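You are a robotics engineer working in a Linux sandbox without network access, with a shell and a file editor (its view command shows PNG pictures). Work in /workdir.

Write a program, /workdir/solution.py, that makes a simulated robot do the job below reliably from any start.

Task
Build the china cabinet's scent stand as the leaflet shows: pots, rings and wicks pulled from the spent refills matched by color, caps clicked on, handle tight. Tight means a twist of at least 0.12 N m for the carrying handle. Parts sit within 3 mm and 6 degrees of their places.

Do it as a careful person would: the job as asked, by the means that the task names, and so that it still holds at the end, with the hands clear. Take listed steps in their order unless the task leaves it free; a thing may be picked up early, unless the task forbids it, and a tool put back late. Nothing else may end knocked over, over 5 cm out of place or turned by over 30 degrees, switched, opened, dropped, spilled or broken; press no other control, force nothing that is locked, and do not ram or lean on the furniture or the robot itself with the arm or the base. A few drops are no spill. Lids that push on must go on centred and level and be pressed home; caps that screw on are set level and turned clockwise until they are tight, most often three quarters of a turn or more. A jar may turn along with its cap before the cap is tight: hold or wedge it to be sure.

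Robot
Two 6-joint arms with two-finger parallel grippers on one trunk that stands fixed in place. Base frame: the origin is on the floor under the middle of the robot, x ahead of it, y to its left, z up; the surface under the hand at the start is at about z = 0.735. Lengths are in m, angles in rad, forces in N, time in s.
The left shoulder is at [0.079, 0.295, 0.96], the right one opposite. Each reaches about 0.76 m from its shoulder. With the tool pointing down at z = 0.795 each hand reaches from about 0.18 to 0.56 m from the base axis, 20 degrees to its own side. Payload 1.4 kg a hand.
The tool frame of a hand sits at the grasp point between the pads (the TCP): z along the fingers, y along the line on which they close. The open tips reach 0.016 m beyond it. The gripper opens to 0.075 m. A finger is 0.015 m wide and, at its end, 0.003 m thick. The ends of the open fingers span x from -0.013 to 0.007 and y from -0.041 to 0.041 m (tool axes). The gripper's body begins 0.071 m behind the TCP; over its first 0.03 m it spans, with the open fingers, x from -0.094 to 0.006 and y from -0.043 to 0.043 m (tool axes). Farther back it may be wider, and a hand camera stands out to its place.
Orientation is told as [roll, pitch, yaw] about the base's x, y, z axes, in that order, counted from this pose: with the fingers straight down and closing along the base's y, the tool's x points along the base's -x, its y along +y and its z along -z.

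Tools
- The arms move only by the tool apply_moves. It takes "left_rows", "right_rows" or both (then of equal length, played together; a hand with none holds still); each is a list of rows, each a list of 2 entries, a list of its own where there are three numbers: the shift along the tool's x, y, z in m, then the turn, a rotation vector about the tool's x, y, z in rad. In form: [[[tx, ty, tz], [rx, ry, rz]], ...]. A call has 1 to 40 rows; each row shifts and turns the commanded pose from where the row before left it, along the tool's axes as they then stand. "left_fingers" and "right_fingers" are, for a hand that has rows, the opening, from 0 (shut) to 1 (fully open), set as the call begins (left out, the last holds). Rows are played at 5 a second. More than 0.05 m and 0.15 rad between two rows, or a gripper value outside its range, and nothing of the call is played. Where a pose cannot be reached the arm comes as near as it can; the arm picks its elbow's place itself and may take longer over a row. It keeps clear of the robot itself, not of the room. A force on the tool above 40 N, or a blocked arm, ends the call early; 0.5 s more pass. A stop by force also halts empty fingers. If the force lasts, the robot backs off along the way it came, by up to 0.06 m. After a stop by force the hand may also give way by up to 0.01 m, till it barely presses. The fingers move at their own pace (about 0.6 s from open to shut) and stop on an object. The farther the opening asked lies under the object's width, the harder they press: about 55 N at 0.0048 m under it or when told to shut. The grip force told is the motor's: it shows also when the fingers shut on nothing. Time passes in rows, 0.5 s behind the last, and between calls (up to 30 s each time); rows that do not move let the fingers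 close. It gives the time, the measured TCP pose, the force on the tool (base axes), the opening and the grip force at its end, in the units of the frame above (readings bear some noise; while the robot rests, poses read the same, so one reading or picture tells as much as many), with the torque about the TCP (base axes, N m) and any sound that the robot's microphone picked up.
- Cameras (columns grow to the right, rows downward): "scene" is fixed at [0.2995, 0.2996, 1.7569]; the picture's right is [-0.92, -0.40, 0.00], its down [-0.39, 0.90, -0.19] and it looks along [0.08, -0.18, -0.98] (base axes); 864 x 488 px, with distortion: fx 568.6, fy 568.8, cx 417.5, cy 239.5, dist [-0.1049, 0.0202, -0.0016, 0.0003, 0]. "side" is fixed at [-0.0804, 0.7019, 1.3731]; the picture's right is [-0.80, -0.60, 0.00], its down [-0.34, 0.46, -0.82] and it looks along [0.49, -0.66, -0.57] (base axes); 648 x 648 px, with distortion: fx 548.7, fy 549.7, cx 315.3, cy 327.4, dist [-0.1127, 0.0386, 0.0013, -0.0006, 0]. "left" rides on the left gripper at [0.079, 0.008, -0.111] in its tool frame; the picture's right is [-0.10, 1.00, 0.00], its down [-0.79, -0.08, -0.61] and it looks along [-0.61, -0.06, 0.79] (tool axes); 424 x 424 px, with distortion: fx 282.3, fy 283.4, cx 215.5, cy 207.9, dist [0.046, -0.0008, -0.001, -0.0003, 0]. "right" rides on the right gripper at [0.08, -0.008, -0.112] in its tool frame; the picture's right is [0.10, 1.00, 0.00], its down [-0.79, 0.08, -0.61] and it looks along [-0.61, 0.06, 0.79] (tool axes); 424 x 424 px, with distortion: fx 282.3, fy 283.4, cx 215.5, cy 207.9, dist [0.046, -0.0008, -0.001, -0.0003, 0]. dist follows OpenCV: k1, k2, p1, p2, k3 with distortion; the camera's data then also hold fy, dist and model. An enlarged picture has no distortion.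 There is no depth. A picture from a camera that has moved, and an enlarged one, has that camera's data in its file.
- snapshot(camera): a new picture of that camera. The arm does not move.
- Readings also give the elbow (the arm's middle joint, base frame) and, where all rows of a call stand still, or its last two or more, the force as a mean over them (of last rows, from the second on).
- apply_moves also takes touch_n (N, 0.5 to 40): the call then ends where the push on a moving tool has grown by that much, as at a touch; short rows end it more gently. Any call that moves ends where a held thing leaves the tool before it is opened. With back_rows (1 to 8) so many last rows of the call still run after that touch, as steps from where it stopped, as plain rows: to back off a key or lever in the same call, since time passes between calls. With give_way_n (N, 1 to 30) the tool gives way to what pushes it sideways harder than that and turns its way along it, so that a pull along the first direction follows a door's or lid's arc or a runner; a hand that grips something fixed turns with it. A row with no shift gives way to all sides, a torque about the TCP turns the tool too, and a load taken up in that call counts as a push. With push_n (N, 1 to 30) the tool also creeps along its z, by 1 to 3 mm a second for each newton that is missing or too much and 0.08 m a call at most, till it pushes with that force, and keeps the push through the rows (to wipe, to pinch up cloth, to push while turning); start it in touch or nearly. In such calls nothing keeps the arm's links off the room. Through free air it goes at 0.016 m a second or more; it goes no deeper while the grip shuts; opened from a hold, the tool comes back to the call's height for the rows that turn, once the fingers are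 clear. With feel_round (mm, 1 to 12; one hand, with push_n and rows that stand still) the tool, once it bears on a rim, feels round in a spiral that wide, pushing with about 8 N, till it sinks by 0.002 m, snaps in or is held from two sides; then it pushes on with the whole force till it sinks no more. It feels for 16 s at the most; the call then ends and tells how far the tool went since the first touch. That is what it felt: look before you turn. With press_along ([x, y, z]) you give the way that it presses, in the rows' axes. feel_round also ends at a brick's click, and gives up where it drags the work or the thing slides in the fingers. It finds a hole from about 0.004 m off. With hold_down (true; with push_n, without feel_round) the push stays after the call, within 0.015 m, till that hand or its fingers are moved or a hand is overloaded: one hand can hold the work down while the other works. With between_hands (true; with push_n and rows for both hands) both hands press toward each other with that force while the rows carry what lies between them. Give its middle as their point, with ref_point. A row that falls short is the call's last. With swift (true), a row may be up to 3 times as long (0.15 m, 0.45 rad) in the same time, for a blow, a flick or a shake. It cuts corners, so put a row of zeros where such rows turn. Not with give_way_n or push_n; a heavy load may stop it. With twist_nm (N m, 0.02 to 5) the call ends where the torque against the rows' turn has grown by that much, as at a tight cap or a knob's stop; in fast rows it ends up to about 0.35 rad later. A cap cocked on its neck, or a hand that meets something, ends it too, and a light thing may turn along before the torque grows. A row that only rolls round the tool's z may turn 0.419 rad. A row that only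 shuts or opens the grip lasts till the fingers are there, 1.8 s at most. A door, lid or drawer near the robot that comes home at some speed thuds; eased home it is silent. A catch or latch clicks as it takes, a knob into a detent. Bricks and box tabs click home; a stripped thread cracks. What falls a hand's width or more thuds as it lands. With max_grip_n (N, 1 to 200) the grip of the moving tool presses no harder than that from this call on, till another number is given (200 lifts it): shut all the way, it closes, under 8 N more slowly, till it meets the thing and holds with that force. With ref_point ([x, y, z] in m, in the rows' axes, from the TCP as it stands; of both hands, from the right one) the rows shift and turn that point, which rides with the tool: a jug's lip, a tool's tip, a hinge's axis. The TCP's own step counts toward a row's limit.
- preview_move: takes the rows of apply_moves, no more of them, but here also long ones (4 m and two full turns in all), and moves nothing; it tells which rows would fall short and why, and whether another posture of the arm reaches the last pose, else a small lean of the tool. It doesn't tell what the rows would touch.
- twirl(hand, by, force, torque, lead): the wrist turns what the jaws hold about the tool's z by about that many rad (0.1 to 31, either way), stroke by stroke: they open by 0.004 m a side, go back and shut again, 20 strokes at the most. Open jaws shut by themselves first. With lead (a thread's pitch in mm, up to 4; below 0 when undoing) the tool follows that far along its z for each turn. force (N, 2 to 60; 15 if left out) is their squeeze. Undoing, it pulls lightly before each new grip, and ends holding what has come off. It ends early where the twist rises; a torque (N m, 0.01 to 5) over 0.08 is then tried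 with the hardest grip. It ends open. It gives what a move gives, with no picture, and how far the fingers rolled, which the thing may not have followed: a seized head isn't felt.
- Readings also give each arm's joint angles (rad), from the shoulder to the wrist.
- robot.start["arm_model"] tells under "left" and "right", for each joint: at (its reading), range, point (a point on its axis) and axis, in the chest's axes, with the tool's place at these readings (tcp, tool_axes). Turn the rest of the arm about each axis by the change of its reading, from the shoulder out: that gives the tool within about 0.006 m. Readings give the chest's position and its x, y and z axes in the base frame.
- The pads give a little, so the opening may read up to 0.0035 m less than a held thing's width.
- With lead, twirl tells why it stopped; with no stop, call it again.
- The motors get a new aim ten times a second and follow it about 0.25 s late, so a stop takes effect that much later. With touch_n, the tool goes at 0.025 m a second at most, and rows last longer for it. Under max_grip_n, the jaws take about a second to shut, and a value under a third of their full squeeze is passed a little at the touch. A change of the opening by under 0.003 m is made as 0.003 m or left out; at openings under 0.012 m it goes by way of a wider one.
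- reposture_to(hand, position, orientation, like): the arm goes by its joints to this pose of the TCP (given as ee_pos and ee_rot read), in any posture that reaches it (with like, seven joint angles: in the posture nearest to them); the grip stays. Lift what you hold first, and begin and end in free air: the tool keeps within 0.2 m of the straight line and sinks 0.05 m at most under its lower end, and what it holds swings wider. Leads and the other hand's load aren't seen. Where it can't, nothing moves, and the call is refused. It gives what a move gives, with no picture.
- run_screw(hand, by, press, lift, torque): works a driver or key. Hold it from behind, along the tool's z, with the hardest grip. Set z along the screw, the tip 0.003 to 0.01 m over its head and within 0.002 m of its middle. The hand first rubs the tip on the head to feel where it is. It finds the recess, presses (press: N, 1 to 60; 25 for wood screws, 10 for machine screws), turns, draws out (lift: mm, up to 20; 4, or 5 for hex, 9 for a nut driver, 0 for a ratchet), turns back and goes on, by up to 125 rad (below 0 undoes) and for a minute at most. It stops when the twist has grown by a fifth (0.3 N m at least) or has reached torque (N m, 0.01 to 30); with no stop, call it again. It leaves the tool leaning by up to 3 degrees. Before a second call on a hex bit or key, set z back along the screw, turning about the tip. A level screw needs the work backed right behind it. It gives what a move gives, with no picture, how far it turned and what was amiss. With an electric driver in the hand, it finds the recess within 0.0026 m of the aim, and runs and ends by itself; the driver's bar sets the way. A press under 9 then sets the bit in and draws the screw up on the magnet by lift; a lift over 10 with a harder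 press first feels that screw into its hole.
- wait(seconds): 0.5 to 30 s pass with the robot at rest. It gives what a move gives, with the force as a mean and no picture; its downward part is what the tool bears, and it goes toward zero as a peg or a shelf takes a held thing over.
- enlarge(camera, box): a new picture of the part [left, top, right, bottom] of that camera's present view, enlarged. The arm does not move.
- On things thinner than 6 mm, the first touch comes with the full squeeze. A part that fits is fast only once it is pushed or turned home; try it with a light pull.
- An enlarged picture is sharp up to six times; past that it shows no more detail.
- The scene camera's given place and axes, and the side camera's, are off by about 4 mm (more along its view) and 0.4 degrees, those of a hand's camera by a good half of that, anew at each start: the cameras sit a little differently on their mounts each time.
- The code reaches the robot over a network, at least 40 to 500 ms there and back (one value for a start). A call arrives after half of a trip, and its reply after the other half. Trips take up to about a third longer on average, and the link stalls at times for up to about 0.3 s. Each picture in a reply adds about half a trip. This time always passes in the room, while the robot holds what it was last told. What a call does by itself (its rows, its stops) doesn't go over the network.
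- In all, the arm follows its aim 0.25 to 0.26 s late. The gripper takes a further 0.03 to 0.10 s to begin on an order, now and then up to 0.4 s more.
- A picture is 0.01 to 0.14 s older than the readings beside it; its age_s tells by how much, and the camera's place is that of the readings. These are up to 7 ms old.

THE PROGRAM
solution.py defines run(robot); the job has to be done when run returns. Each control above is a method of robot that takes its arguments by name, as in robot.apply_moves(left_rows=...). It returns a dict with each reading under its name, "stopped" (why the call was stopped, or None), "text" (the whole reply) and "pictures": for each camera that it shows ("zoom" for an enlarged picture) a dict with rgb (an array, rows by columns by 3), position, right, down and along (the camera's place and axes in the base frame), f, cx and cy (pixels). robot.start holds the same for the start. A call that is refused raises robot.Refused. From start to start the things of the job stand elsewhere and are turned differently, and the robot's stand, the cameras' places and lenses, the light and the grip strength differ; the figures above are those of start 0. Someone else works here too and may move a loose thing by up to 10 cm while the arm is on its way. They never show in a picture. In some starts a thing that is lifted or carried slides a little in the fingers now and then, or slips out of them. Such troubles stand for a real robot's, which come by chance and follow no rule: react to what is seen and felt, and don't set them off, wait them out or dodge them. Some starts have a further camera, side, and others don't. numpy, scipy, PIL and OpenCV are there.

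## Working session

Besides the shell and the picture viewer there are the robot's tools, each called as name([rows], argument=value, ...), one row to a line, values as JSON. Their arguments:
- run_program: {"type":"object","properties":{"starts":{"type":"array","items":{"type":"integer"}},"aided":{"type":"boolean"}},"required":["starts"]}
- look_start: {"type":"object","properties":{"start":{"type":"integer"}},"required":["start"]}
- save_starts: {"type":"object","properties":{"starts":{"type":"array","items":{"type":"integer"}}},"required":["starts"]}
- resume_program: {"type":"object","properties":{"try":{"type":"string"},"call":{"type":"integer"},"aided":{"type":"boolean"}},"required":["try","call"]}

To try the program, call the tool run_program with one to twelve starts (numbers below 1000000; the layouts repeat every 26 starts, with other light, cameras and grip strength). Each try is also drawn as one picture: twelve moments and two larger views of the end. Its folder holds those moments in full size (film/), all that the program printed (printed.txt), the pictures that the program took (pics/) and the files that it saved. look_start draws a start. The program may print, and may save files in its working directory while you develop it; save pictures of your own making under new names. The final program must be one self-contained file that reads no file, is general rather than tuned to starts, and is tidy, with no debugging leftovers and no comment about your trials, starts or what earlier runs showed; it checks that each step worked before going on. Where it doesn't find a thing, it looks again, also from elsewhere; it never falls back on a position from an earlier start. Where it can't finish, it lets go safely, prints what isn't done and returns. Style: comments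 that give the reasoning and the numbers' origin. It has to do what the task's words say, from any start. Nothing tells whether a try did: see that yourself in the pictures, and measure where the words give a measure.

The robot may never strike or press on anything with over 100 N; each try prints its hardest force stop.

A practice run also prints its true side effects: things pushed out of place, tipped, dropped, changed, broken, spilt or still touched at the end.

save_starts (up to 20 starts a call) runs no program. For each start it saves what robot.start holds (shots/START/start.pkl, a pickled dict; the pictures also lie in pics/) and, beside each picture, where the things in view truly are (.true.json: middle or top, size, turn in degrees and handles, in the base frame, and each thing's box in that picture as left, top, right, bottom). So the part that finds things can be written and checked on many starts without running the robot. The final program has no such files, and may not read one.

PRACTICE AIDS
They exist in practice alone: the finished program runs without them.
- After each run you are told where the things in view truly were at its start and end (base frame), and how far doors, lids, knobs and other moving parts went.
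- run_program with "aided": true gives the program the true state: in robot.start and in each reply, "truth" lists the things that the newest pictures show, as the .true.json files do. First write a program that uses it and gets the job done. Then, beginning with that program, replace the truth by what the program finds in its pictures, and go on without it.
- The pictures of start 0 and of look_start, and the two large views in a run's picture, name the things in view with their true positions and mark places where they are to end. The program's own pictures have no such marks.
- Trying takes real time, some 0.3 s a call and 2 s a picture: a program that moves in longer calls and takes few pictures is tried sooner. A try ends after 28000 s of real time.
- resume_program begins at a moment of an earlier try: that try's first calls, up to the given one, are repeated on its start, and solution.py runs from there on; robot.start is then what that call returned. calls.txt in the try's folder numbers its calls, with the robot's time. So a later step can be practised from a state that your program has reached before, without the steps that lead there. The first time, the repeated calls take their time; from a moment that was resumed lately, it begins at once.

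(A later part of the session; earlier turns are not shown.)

run_program(starts=[308,309,310,311,312,313,314,315,316,317,318,319])

```text
start 308: the program ran to its end; ended at 1149 s after 684 calls; force stops 0; side effects: none; picture: runs/060_start308/film.png
truly, at the start (base frame, m): yellow scent pot middle [0.303, -0.055, 0.773], turned 137.0 degrees; yellow wick middle [0.365, 0.332, 0.788], turned -99.0 degrees; purple scent pot middle [0.335, 0.265, 0.773], turned -146.0 degrees; purple wick middle [0.365, -0.138, 0.788], turned -93.0 degrees; red scent pot middle [0.42, -0.019, 0.773], turned -92.0 degrees; red wick middle [0.44, 0.427, 0.788], turned -87.0 degrees; green scent pot middle [0.492, 0.276, 0.773], turned 179.0 degrees; green wick middle [0.44, -0.233, 0.788], turned -81.0 degrees; pierced cap middle [0.545, 0.227, 0.764], turned 0.0 degrees; pierced cap middle [0.555, -0.053, 0.759], turned -127.0 degrees; pierced cap middle [0.545, 0.302, 0.764], turned 0.0 degrees; pierced cap middle [0.627, -0.112, 0.756], turned -48.0 degrees; carrying handle middle [0.565, 0.097, 0.808], turned 0.0 degrees; lilac refill bottle middle [0.365, -0.138, 0.773], turned -93.0 degrees; pine refill bottle middle [0.44, -0.233, 0.773], turned -81.0 degrees; lemon refill bottle middle [0.365, 0.332, 0.773], turned -99.0 degrees
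truly, at the end (base frame, m): yellow scent pot middle [0.473, 0.14, 0.789], turned 173.0 degrees; yellow wick middle [0.473, 0.142, 0.807], turned -124.0 degrees; purple scent pot middle [0.473, 0.055, 0.789], turned 177.0 degrees; purple wick middle [0.473, 0.054, 0.807], turned -68.0 degrees; red scent pot middle [0.387, 0.141, 0.789], turned -81.0 degrees; red wick middle [0.387, 0.14, 0.807], turned -137.0 degrees; green scent pot middle [0.387, 0.055, 0.789], turned 143.0 degrees; green wick middle [0.386, 0.055, 0.807], turned -51.0 degrees; pierced cap middle [0.473, 0.055, 0.832], turned -54.0 degrees; pierced cap middle [0.387, 0.141, 0.832], turned 54.0 degrees; pierced cap middle [0.473, 0.14, 0.832], turned -42.0 degrees; pierced cap middle [0.387, 0.055, 0.832], turned 12.0 degrees; carrying handle middle [0.43, 0.097, 0.827], turned 42.0 degrees; lemon refill bottle middle [0.366, 0.332, 0.773], turned -99.0 degrees; cherry refill bottle middle [0.441, 0.425, 0.773], turned -86.0 degrees; pine refill bottle middle [0.438, -0.232, 0.773], turned -82.0 degrees
The scent stand is built.

start 309: the program ran to its end; ended at 1338 s after 778 calls; force stops 0; side effects: none; picture: runs/060_start309/film.png
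truly, at the start (base frame, m): yellow scent pot middle [0.307, 0.037, 0.773], turned 21.0 degrees; yellow wick middle [0.365, 0.332, 0.788], turned -99.0 degrees; purple scent pot middle [0.349, 0.253, 0.773], turned -99.0 degrees; purple wick middle [0.365, -0.138, 0.788], turned -93.0 degrees; red scent pot middle [0.435, -0.048, 0.773], turned -90.0 degrees; red wick middle [0.44, 0.427, 0.788], turned -87.0 degrees; green scent pot middle [0.436, 0.222, 0.773], turned -159.0 degrees; green wick middle [0.44, -0.233, 0.788], turned -81.0 degrees; pierced cap middle [0.606, 0.288, 0.759], turned 53.0 degrees; pierced cap middle [0.554, 0.023, 0.759], turned -111.0 degrees; pierced cap middle [0.604, 0.337, 0.759], turned 171.0 degrees; pierced cap middle [0.46, -0.109, 0.759], turned -100.0 degrees; carrying handle middle [0.565, 0.097, 0.808], turned 0.0 degrees; lemon refill bottle middle [0.365, 0.332, 0.773], turned -99.0 degrees; marble scent stand middle [0.43, 0.097, 0.758], turned -90.0 degrees; grey baize board middle [0.45, 0.097, 0.745], turned -90.0 degrees
truly, at the end (base frame, m): yellow scent pot middle [0.473, 0.137, 0.789], turned 43.0 degrees; yellow wick middle [0.473, 0.137, 0.807], turned -139.0 degrees; purple scent pot middle [0.472, 0.052, 0.789], turned -113.0 degrees; purple wick middle [0.471, 0.052, 0.807], turned -54.0 degrees; red scent pot middle [0.387, 0.139, 0.789], turned -79.0 degrees; red wick middle [0.387, 0.14, 0.807], turned -152.0 degrees; green scent pot middle [0.385, 0.055, 0.789], turned 175.0 degrees; green wick middle [0.385, 0.055, 0.807], turned -49.0 degrees; pierced cap middle [0.387, 0.139, 0.832], turned 65.0 degrees; pierced cap middle [0.385, 0.055, 0.832], turned -49.0 degrees; pierced cap middle [0.472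, 0.052, 0.832], turned 95.0 degrees; pierced cap middle [0.473, 0.137, 0.832], turned 178.0 degrees; carrying handle middle [0.429, 0.096, 0.827], turned 35.0 degrees; lemon refill bottle middle [0.364, 0.331, 0.773], turned -98.0 degrees; cherry refill bottle middle [0.441, 0.426, 0.773], turned -89.0 degrees; pine refill bottle middle [0.443, -0.232, 0.773], turned -82.0 degrees
The scent stand is built.

start 310: the program ran to its end; ended at 1307 s after 758 calls; force stops 0; side effects: none; picture: runs/060_start310/film.png
truly, at the start (base frame, m): yellow scent pot middle [0.348, 0.065, 0.773], turned 106.0 degrees; yellow wick middle [0.415, 0.382, 0.788], turned -99.0 degrees; purple scent pot middle [0.402, 0.313, 0.773], turned 167.0 degrees; purple wick middle [0.415, -0.088, 0.788], turned -93.0 degrees; red scent pot middle [0.485, 0.002, 0.773], turned -90.0 degrees; red wick middle [0.49, 0.477, 0.788], turned -87.0 degrees; green scent pot middle [0.517, 0.267, 0.773], turned 158.0 degrees; green wick middle [0.49, -0.183, 0.788], turned -81.0 degrees; pierced cap middle [0.611, 0.299, 0.759], turned 119.0 degrees; pierced cap middle [0.641, 0.058, 0.759], turned 56.0 degrees; pierced cap middle [0.732, 0.441, 0.751], turned -131.0 degrees; pierced cap middle [0.588, -0.131, 0.759], turned -137.0 degrees; carrying handle middle [0.615, 0.147, 0.808], turned 0.0 degrees; lemon refill bottle middle [0.415, 0.382, 0.773], turned -99.0 degrees; cherry refill bottle middle [0.49, 0.477, 0.773], turned -87.0 degrees; pine refill bottle middle [0.49, -0.183, 0.773], turned -81.0 degrees
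truly, at the end (base frame, m): yellow scent pot middle [0.524, 0.189, 0.789], turned 130.0 degrees; yellow wick middle [0.524, 0.189, 0.807], turned -123.0 degrees; purple scent pot middle [0.524, 0.103, 0.789], turned -179.0 degrees; purple wick middle [0.524, 0.102, 0.807], turned -68.0 degrees; red scent pot middle [0.438, 0.189, 0.789], turned -67.0 degrees; red wick middle [0.437, 0.189, 0.807], turned -123.0 degrees; green scent pot middle [0.438, 0.103, 0.789], turned 134.0 degrees; green wick middle [0.438, 0.103, 0.807], turned -47.0 degrees; pierced cap middle [0.524, 0.189, 0.832], turned 162.0 degrees; pierced cap middle [0.438, 0.189, 0.832], turned -132.0 degrees; pierced cap middle [0.438, 0.103, 0.832], turned -180.0 degrees; pierced cap middle [0.524, 0.103, 0.832], turned 156.0 degrees; carrying handle middle [0.481, 0.147, 0.827], turned 32.0 degrees; lemon refill bottle middle [0.416, 0.381, 0.773], turned -98.0 degrees; cherry refill bottle middle [0.492, 0.475, 0.773], turned -87.0 degrees
The scent stand is built.

start 311: the program ran to its end; ended at 1381 s after 851 calls; force stops 0; side effects: none; picture: runs/060_start311/film.png
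truly, at the start (base frame, m): yellow scent pot middle [0.424, -0.076, 0.773], turned -98.0 degrees; yellow wick middle [0.415, 0.282, 0.788], turned -99.0 degrees; purple scent pot middle [0.353, 0.193, 0.773], turned 176.0 degrees; purple wick middle [0.415, -0.188, 0.788], turned -93.0 degrees; red scent pot middle [0.527, -0.1, 0.773], turned -168.0 degrees; red wick middle [0.49, 0.377, 0.788], turned -87.0 degrees; green scent pot middle [0.485, 0.192, 0.773], turned -90.0 degrees; green wick middle [0.49, -0.283, 0.788], turned -81.0 degrees; pierced cap middle [0.549, 0.181, 0.759], turned 132.0 degrees; pierced cap middle [0.603, -0.043, 0.759], turned 166.0 degrees; pierced cap middle [0.633, 0.275, 0.759], turned -48.0 degrees; pierced cap middle [0.565, -0.225, 0.759], turned -15.0 degrees; carrying handle middle [0.615, 0.047, 0.808], turned 0.0 degrees; lilac refill bottle middle [0.415, -0.188, 0.773], turned -93.0 degrees; lemon refill bottle middle [0.415, 0.282, 0.773], turned -99.0 degrees; cherry refill bottle middle [0.49, 0.377, 0.773], turned -87.0 degrees
truly, at the end (base frame, m): yellow scent pot middle [0.524, 0.089, 0.789], turned -86.0 degrees; yellow wick middle [0.524, 0.088, 0.807], turned -133.0 degrees; purple scent pot middle [0.524, 0.003, 0.789], turned 151.0 degrees; purple wick middle [0.524, 0.003, 0.807], turned -83.0 degrees; red scent pot middle [0.438, 0.09, 0.789], turned -143.0 degrees; red wick middle [0.438, 0.09, 0.807], turned -132.0 degrees; green scent pot middle [0.438, 0.004, 0.789], turned -114.0 degrees; green wick middle [0.437, 0.004, 0.807], turned -41.0 degrees; pierced cap middle [0.524, 0.089, 0.832], turned 48.0 degrees; pierced cap middle [0.438, 0.004, 0.832], turned -120.0 degrees; pierced cap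 middle [0.438, 0.09, 0.832], turned 162.0 degrees; pierced cap middle [0.524, 0.003, 0.832], turned -102.0 degrees; carrying handle middle [0.48, 0.047, 0.827], turned 29.0 degrees; lemon refill bottle middle [0.418, 0.283, 0.773], turned -102.0 degrees; cherry refill bottle middle [0.493, 0.378, 0.773], turned -90.0 degrees; pine refill bottle middle [0.492, -0.281, 0.773], turned -78.0 degrees
The scent stand is built.

start 312: the program ran to its end; ended at 1388 s after 753 calls; force stops 0; side effects: none; picture: runs/060_start312/film.png
truly, at the start (base frame, m): yellow scent pot middle [0.294, -0.001, 0.773], turned -42.0 degrees; yellow wick middle [0.365, 0.382, 0.788], turned -99.0 degrees; purple scent pot middle [0.35, 0.292, 0.773], turned -90.0 degrees; purple wick middle [0.365, -0.088, 0.788], turned -93.0 degrees; red scent pot middle [0.404, 0.016, 0.773], turned -54.0 degrees; red wick middle [0.44, 0.477, 0.788], turned -87.0 degrees; green scent pot middle [0.417, 0.305, 0.773], turned 102.0 degrees; green wick middle [0.44, -0.183, 0.788], turned -81.0 degrees; pierced cap middle [0.497, 0.281, 0.759], turned 100.0 degrees; pierced cap middle [0.505, -0.007, 0.759], turned -8.0 degrees; pierced cap middle [0.541, 0.37, 0.759], turned -106.0 degrees; pierced cap middle [0.476, -0.076, 0.759], turned 26.0 degrees; carrying handle middle [0.565, 0.147, 0.808], turned 0.0 degrees; marble scent stand middle [0.43, 0.147, 0.758], turned -90.0 degrees; lemon refill bottle middle [0.365, 0.382, 0.773], turned -99.0 degrees; grey baize board middle [0.45, 0.147, 0.745], turned -90.0 degrees
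truly, at the end (base frame, m): yellow scent pot middle [0.473, 0.191, 0.789], turned -6.0 degrees; yellow wick middle [0.473, 0.191, 0.807], turned -123.0 degrees; purple scent pot middle [0.473, 0.104, 0.789], turned -115.0 degrees; purple wick middle [0.473, 0.104, 0.807], turned -68.0 degrees; red scent pot middle [0.388, 0.191, 0.789], turned -42.0 degrees; red wick middle [0.387, 0.19, 0.807], turned -126.0 degrees; green scent pot middle [0.388, 0.104, 0.789], turned 68.0 degrees; green wick middle [0.388, 0.105, 0.807], turned -62.0 degrees; pierced cap middle [0.473, 0.191, 0.832], turned 66.0 degrees; pierced cap middle [0.388, 0.104, 0.832], turned 72.0 degrees; pierced cap middle [0.388, 0.191, 0.832], turned 150.0 degrees; pierced cap middle [0.473, 0.104, 0.832], turned 54.0 degrees; carrying handle middle [0.43, 0.147, 0.827], turned 30.0 degrees; lemon refill bottle middle [0.365, 0.381, 0.773], turned -99.0 degrees; cherry refill bottle middle [0.442, 0.477, 0.773], turned -88.0 degrees; pine refill bottle middle [0.445, -0.18, 0.773], turned -84.0 degrees
The scent stand is built.

start 313: the program ran to its end; ended at 1402 s after 765 calls; force stops 0; side effects: none; picture: runs/060_start313/film.png
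truly, at the start (base frame, m): yellow scent pot middle [0.33, -0.066, 0.773], turned 96.0 degrees; yellow wick middle [0.365, 0.332, 0.788], turned -99.0 degrees; purple scent pot middle [0.315, 0.22, 0.773], turned -9.0 degrees; purple wick middle [0.365, -0.138, 0.788], turned -93.0 degrees; red scent pot middle [0.481, -0.059, 0.773], turned -56.0 degrees; red wick middle [0.44, 0.427, 0.788], turned -87.0 degrees; green scent pot middle [0.41, 0.246, 0.773], turned 2.0 degrees; green wick middle [0.44, -0.233, 0.788], turned -81.0 degrees; pierced cap middle [0.524, 0.226, 0.759], turned 46.0 degrees; pierced cap middle [0.573, 0.023, 0.759], turned -27.0 degrees; pierced cap middle [0.496, 0.289, 0.759], turned 0.0 degrees; pierced cap middle [0.574, -0.09, 0.759], turned 27.0 degrees; carrying handle middle [0.565, 0.097, 0.808], turned 0.0 degrees; lilac refill bottle middle [0.365, -0.138, 0.773], turned -93.0 degrees; marble scent stand middle [0.43, 0.097, 0.758], turned -90.0 degrees; grey baize board middle [0.45, 0.097, 0.745], turned -90.0 degrees
truly, at the end (base frame, m): yellow scent pot middle [0.474, 0.139, 0.789], turned 120.0 degrees; yellow wick middle [0.473, 0.139, 0.807], turned -153.0 degrees; purple scent pot middle [0.474, 0.054, 0.789], turned -31.0 degrees; purple wick middle [0.474, 0.054, 0.807], turned -56.0 degrees; red scent pot middle [0.387, 0.139, 0.789], turned -43.0 degrees; red wick middle [0.388, 0.138, 0.807], turned -162.0 degrees; green scent pot middle [0.388, 0.053, 0.789], turned -21.0 degrees; green wick middle [0.389, 0.054, 0.807], turned -48.0 degrees; pierced cap middle [0.474, 0.054, 0.832], turned 150.0 degrees; pierced cap middle [0.388, 0.053, 0.832], turned -138.0 degrees; pierced cap middle [0.474,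 0.139, 0.832], turned -168.0 degrees; pierced cap middle [0.387, 0.139, 0.832], turned 66.0 degrees; carrying handle middle [0.43, 0.097, 0.827], turned 31.0 degrees; lemon refill bottle middle [0.365, 0.331, 0.773], turned -101.0 degrees; cherry refill bottle middle [0.442, 0.426, 0.773], turned -96.0 degrees; pine refill bottle middle [0.443, -0.231, 0.773], turned -81.0 degrees
The scent stand is built.

start 314: the program ran to its end; ended at 1334 s after 755 calls; force stops 0; side effects: none; picture: runs/060_start314/film.png
truly, at the start (base frame, m): yellow scent pot middle [0.372, -0.186, 0.773], turned -166.0 degrees; yellow wick middle [0.365, 0.182, 0.788], turned -99.0 degrees; purple scent pot middle [0.358, 0.083, 0.773], turned 73.0 degrees; purple wick middle [0.365, -0.288, 0.788], turned -93.0 degrees; red scent pot middle [0.435, -0.198, 0.773], turned -90.0 degrees; red wick middle [0.44, 0.277, 0.788], turned -87.0 degrees; green scent pot middle [0.438, 0.073, 0.773], turned -18.0 degrees; green wick middle [0.44, -0.383, 0.788], turned -81.0 degrees; pierced cap middle [0.47, 0.136, 0.759], turned -96.0 degrees; pierced cap middle [0.635, -0.127, 0.751], turned 95.0 degrees; pierced cap middle [0.576, 0.176, 0.759], turned -105.0 degrees; pierced cap middle [0.596, -0.265, 0.759], turned 174.0 degrees; carrying handle middle [0.565, -0.053, 0.808], turned 0.0 degrees; lilac refill bottle middle [0.365, -0.288, 0.773], turned -93.0 degrees; pine refill bottle middle [0.44, -0.383, 0.773], turned -81.0 degrees; marble scent stand middle [0.43, -0.053, 0.758], turned -90.0 degrees
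truly, at the end (base frame, m): yellow scent pot middle [0.473, -0.01, 0.789], turned -155.0 degrees; yellow wick middle [0.472, -0.01, 0.807], turned -107.0 degrees; purple scent pot middle [0.473, -0.095, 0.789], turned 48.0 degrees; purple wick middle [0.473, -0.096, 0.807], turned -71.0 degrees; red scent pot middle [0.387, -0.009, 0.789], turned -67.0 degrees; red wick middle [0.387, -0.008, 0.807], turned -137.0 degrees; green scent pot middle [0.387, -0.095, 0.789], turned -31.0 degrees; green wick middle [0.387, -0.095, 0.807], turned -34.0 degrees; pierced cap middle [0.473, -0.01, 0.832], turned 180.0 degrees; pierced cap middle [0.387, -0.095, 0.832], turned -60.0 degrees; pierced cap middle [0.473, -0.095, 0.832], turned 66.0 degrees; pierced cap middle [0.387, -0.009, 0.832], turned -30.0 degrees; carrying handle middle [0.43, -0.053, 0.827], turned 55.0 degrees; lilac refill bottle middle [0.365, -0.288, 0.773], turned -93.0 degrees; pine refill bottle middle [0.439, -0.383, 0.773], turned -83.0 degrees; cherry refill bottle middle [0.445, 0.279, 0.773], turned -87.0 degrees
The scent stand is built.

start 315: the program ran to its end; ended at 1859 s after 879 calls; force stops 0; side effects: none; picture: runs/060_start315/film.png
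truly, at the start (base frame, m): yellow scent pot middle [0.302, -0.106, 0.773], turned 21.0 degrees; yellow wick middle [0.365, 0.282, 0.788], turned -99.0 degrees; purple scent pot middle [0.334, 0.217, 0.773], turned 163.0 degrees; purple wick middle [0.365, -0.188, 0.788], turned -93.0 degrees; red scent pot middle [0.416, -0.08, 0.773], turned -4.0 degrees; red wick middle [0.44, 0.377, 0.788], turned -87.0 degrees; green scent pot middle [0.412, 0.165, 0.773], turned -172.0 degrees; green wick middle [0.44, -0.283, 0.788], turned -81.0 degrees; pierced cap middle [0.578, 0.201, 0.759], turned -76.0 degrees; pierced cap middle [0.54, -0.054, 0.759], turned 157.0 degrees; pierced cap middle [0.489, 0.239, 0.759], turned -86.0 degrees; pierced cap middle [0.579, -0.19, 0.759], turned 61.0 degrees; carrying handle middle [0.565, 0.047, 0.808], turned 0.0 degrees; lilac refill bottle middle [0.365, -0.188, 0.773], turned -93.0 degrees; pine refill bottle middle [0.44, -0.283, 0.773], turned -81.0 degrees; marble scent stand middle [0.43, 0.047, 0.758], turned -90.0 degrees
truly, at the end (base frame, m): yellow scent pot middle [0.475, 0.089, 0.789], turned 57.0 degrees; yellow wick middle [0.474, 0.089, 0.807], turned -136.0 degrees; purple scent pot middle [0.474, 0.003, 0.789], turned 139.0 degrees; purple wick middle [0.473, 0.004, 0.807], turned -71.0 degrees; red scent pot middle [0.388, 0.09, 0.789], turned 19.0 degrees; red wick middle [0.388, 0.09, 0.807], turned -150.0 degrees; green scent pot middle [0.389, 0.004, 0.789], turned 177.0 degrees; green wick middle [0.389, 0.003, 0.807], turned -55.0 degrees; pierced cap middle [0.474, 0.003, 0.832], turned 180.0 degrees; pierced cap middle [0.389, 0.004, 0.832], turned -67.0 degrees; pierced cap middle [0.475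, 0.089, 0.832], turned 126.0 degrees; pierced cap middle [0.388, 0.09, 0.832], turned 126.0 degrees; carrying handle middle [0.431, 0.047, 0.827], turned 25.0 degrees; lemon refill bottle middle [0.366, 0.283, 0.773], turned -101.0 degrees; cherry refill bottle middle [0.443, 0.378, 0.773], turned -92.0 degrees; pine refill bottle middle [0.441, -0.28, 0.773], turned -68.0 degrees
Setback: the green refill has shifted in the fingers.
Setback: the cap is not where it was.
The scent stand is built.

start 316: the program ran to its end; ended at 1432 s after 831 calls; force stops 0; side effects: none; picture: runs/060_start316/film.png
truly, at the start (base frame, m): yellow scent pot middle [0.347, -0.167, 0.773], turned -90.0 degrees; yellow wick middle [0.365, 0.232, 0.788], turned -99.0 degrees; purple scent pot middle [0.35, 0.142, 0.773], turned -90.0 degrees; purple wick middle [0.365, -0.238, 0.788], turned -93.0 degrees; red scent pot middle [0.498, -0.141, 0.773], turned -35.0 degrees; red wick middle [0.44, 0.327, 0.788], turned -87.0 degrees; green scent pot middle [0.475, 0.125, 0.773], turned 172.0 degrees; green wick middle [0.44, -0.333, 0.788], turned -81.0 degrees; pierced cap middle [0.545, 0.127, 0.764], turned 0.0 degrees; pierced cap middle [0.561, -0.058, 0.759], turned -113.0 degrees; pierced cap middle [0.645, 0.126, 0.751], turned -42.0 degrees; pierced cap middle [0.524, -0.216, 0.759], turned -69.0 degrees; carrying handle middle [0.565, -0.003, 0.808], turned 0.0 degrees; lilac refill bottle middle [0.365, -0.238, 0.773], turned -93.0 degrees; pine refill bottle middle [0.44, -0.333, 0.773], turned -81.0 degrees; marble scent stand middle [0.43, -0.003, 0.758], turned -90.0 degrees
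truly, at the end (base frame, m): yellow scent pot middle [0.473, 0.035, 0.789], turned -67.0 degrees; yellow wick middle [0.473, 0.035, 0.807], turned -120.0 degrees; purple scent pot middle [0.47, -0.049, 0.789], turned -115.0 degrees; purple wick middle [0.469, -0.051, 0.807], turned -76.0 degrees; red scent pot middle [0.387, 0.04, 0.789], turned -13.0 degrees; red wick middle [0.387, 0.04, 0.807], turned -129.0 degrees; green scent pot middle [0.383, -0.046, 0.789], turned 147.0 degrees; green wick middle [0.383, -0.047, 0.807], turned -38.0 degrees; pierced cap middle [0.473, 0.035, 0.832], turned -14.0 degrees; pierced cap middle [0.387, 0.04, 0.832], turned -68.0 degrees; pierced cap middle [0.383, -0.046, 0.832], turned -97.0 degrees; pierced cap middle [0.47, -0.049, 0.832], turned -170.0 degrees; carrying handle middle [0.428, -0.005, 0.827], turned 28.0 degrees; lilac refill bottle middle [0.365, -0.238, 0.773], turned -96.0 degrees; pine refill bottle middle [0.443, -0.333, 0.773], turned -77.0 degrees; lemon refill bottle middle [0.365, 0.233, 0.773], turned -98.0 degrees
Setback: the cap is not where it was.
Setback: the cap is not where it was.
Setback: the cap is not where it was.
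The scent stand is built.

start 317: the program ran to its end; ended at 1214 s after 695 calls; force stops 0; side effects: none; picture: runs/060_start317/film.png
truly, at the start (base frame, m): yellow scent pot middle [0.368, -0.119, 0.773], turned 162.0 degrees; yellow wick middle [0.365, 0.282, 0.788], turned -99.0 degrees; purple scent pot middle [0.337, 0.189, 0.773], turned 101.0 degrees; purple wick middle [0.365, -0.188, 0.788], turned -93.0 degrees; red scent pot middle [0.473, -0.069, 0.773], turned -84.0 degrees; red wick middle [0.44, 0.377, 0.788], turned -87.0 degrees; green scent pot middle [0.434, 0.17, 0.773], turned 146.0 degrees; green wick middle [0.44, -0.283, 0.788], turned -81.0 degrees; pierced cap middle [0.497, 0.189, 0.759], turned 103.0 degrees; pierced cap middle [0.606, -0.034, 0.759], turned 100.0 degrees; pierced cap middle [0.58, 0.276, 0.759], turned 156.0 degrees; pierced cap middle [0.552, -0.176, 0.759], turned -153.0 degrees; carrying handle middle [0.565, 0.047, 0.808], turned 0.0 degrees; lilac refill bottle middle [0.365, -0.188, 0.773], turned -93.0 degrees; cherry refill bottle middle [0.44, 0.377, 0.773], turned -87.0 degrees; lemon refill bottle middle [0.365, 0.282, 0.773], turned -99.0 degrees
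truly, at the end (base frame, m): yellow scent pot middle [0.48, 0.09, 0.789], turned -177.0 degrees; yellow wick middle [0.479, 0.09, 0.807], turned -132.0 degrees; purple scent pot middle [0.475, 0.005, 0.789], turned 86.0 degrees; purple wick middle [0.475, 0.005, 0.807], turned -86.0 degrees; red scent pot middle [0.393, 0.095, 0.789], turned -74.0 degrees; red wick middle [0.394, 0.095, 0.807], turned -142.0 degrees; green scent pot middle [0.389, 0.009, 0.789], turned 130.0 degrees; green wick middle [0.389, 0.009, 0.807], turned -19.0 degrees; pierced cap middle [0.48, 0.09, 0.832], turned 147.0 degrees; pierced cap middle [0.389, 0.009, 0.832], turned -165.0 degrees; pierced cap middle [0.393, 0.095, 0.832], turned 165.0 degrees; pierced cap middle [0.475, 0.005, 0.832], turned -51.0 degrees; carrying handle middle [0.434, 0.05, 0.827], turned 29.0 degrees; lemon refill bottle middle [0.366, 0.283, 0.773], turned -101.0 degrees; cherry refill bottle middle [0.445, 0.379, 0.773], turned -90.0 degrees; pine refill bottle middle [0.44, -0.282, 0.773], turned -78.0 degrees
The scent stand is built.

start 318: the program ran to its end; ended at 1246 s after 784 calls; force stops 0; side effects: none; picture: runs/060_start318/film.png
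truly, at the start (base frame, m): yellow scent pot middle [0.35, -0.048, 0.773], turned -90.0 degrees; yellow wick middle [0.365, 0.332, 0.788], turned -99.0 degrees; purple scent pot middle [0.39, 0.245, 0.773], turned -166.0 degrees; purple wick middle [0.365, -0.138, 0.788], turned -93.0 degrees; red scent pot middle [0.419, -0.048, 0.773], turned -139.0 degrees; red wick middle [0.44, 0.427, 0.788], turned -87.0 degrees; green scent pot middle [0.48, 0.233, 0.773], turned 30.0 degrees; green wick middle [0.44, -0.233, 0.788], turned -81.0 degrees; pierced cap middle [0.545, 0.227, 0.764], turned 0.0 degrees; pierced cap middle [0.563, -0.051, 0.759], turned 91.0 degrees; pierced cap middle [0.588, 0.303, 0.759], turned 159.0 degrees; pierced cap middle [0.56, -0.184, 0.759], turned -1.0 degrees; carrying handle middle [0.565, 0.097, 0.808], turned 0.0 degrees; lemon refill bottle middle [0.365, 0.332, 0.773], turned -99.0 degrees; marble scent stand middle [0.43, 0.097, 0.758], turned -90.0 degrees; grey baize board middle [0.45, 0.097, 0.745], turned -90.0 degrees
truly, at the end (base frame, m): yellow scent pot middle [0.475, 0.141, 0.789], turned -67.0 degrees; yellow wick middle [0.475, 0.142, 0.807], turned -124.0 degrees; purple scent pot middle [0.472, 0.055, 0.789], turned 169.0 degrees; purple wick middle [0.473, 0.055, 0.807], turned -70.0 degrees; red scent pot middle [0.389, 0.142, 0.789], turned -129.0 degrees; red wick middle [0.388, 0.142, 0.807], turned -134.0 degrees; green scent pot middle [0.387, 0.056, 0.789], turned -7.0 degrees; green wick middle [0.387, 0.056, 0.807], turned -44.0 degrees; pierced cap middle [0.475, 0.141, 0.832], turned -13.0 degrees; pierced cap middle [0.387, 0.056, 0.832], turned 180.0 degrees; pierced cap middle [0.389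, 0.142, 0.832], turned 41.0 degrees; pierced cap middle [0.472, 0.055, 0.832], turned 53.0 degrees; carrying handle middle [0.43, 0.098, 0.827], turned 26.0 degrees; lemon refill bottle middle [0.366, 0.333, 0.773], turned -100.0 degrees; cherry refill bottle middle [0.441, 0.428, 0.773], turned -89.0 degrees; pine refill bottle middle [0.445, -0.229, 0.773], turned -81.0 degrees
The scent stand is built.

start 319: the program ran to its end; ended at 1636 s after 791 calls; force stops 0; side effects: none; picture: runs/060_start319/film.png
truly, at the start (base frame, m): yellow scent pot middle [0.315, -0.011, 0.773], turned 31.0 degrees; yellow wick middle [0.365, 0.382, 0.788], turned -99.0 degrees; purple scent pot middle [0.33, 0.305, 0.773], turned -142.0 degrees; purple wick middle [0.365, -0.088, 0.788], turned -93.0 degrees; red scent pot middle [0.493, 0.027, 0.773], turned 48.0 degrees; red wick middle [0.44, 0.477, 0.788], turned -87.0 degrees; green scent pot middle [0.461, 0.294, 0.773], turned -13.0 degrees; green wick middle [0.44, -0.183, 0.788], turned -81.0 degrees; pierced cap middle [0.605, 0.332, 0.759], turned 93.0 degrees; pierced cap middle [0.553, 0.099, 0.759], turned 170.0 degrees; pierced cap middle [0.516, 0.349, 0.759], turned 180.0 degrees; pierced cap middle [0.651, -0.002, 0.751], turned 61.0 degrees; carrying handle middle [0.565, 0.147, 0.808], turned 0.0 degrees; lemon refill bottle middle [0.365, 0.382, 0.773], turned -99.0 degrees; cherry refill bottle middle [0.44, 0.477, 0.773], turned -87.0 degrees; pine refill bottle middle [0.44, -0.183, 0.773], turned -81.0 degrees
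truly, at the end (base frame, m): yellow scent pot middle [0.474, 0.19, 0.789], turned 68.0 degrees; yellow wick middle [0.474, 0.191, 0.807], turned -124.0 degrees; purple scent pot middle [0.474, 0.104, 0.789], turned -178.0 degrees; purple wick middle [0.473, 0.104, 0.807], turned -67.0 degrees; red scent pot middle [0.386, 0.19, 0.789], turned 72.0 degrees; red wick middle [0.386, 0.19, 0.807], turned -124.0 degrees; green scent pot middle [0.388, 0.104, 0.789], turned -49.0 degrees; green wick middle [0.388, 0.105, 0.807], turned -43.0 degrees; pierced cap middle [0.386, 0.19, 0.832], turned 174.0 degrees; pierced cap middle [0.474, 0.104, 0.832], turned 66.0 degrees; pierced cap middle [0.474, 0.19, 0.832], turned 72.0 degrees; pierced cap middle [0.388, 0.104, 0.832], turned -156.0 degrees; carrying handle middle [0.43, 0.147, 0.827], turned 32.0 degrees; lemon refill bottle middle [0.367, 0.383, 0.773], turned -99.0 degrees; cherry refill bottle middle [0.441, 0.477, 0.773], turned -86.0 degrees; pine refill bottle middle [0.444, -0.181, 0.773], turned -82.0 degrees
The scent stand is built.
```

```bash
cd /workdir && cmp solution.py dev/final_d.py && echo same && python3 -m py_compile solution.py && wc -l solution.py && grep -nE "open\(|pickle|truth|imwrite|\.save\(|np\.load" solution.py | head
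```

```text
same
2445 solution.py
```

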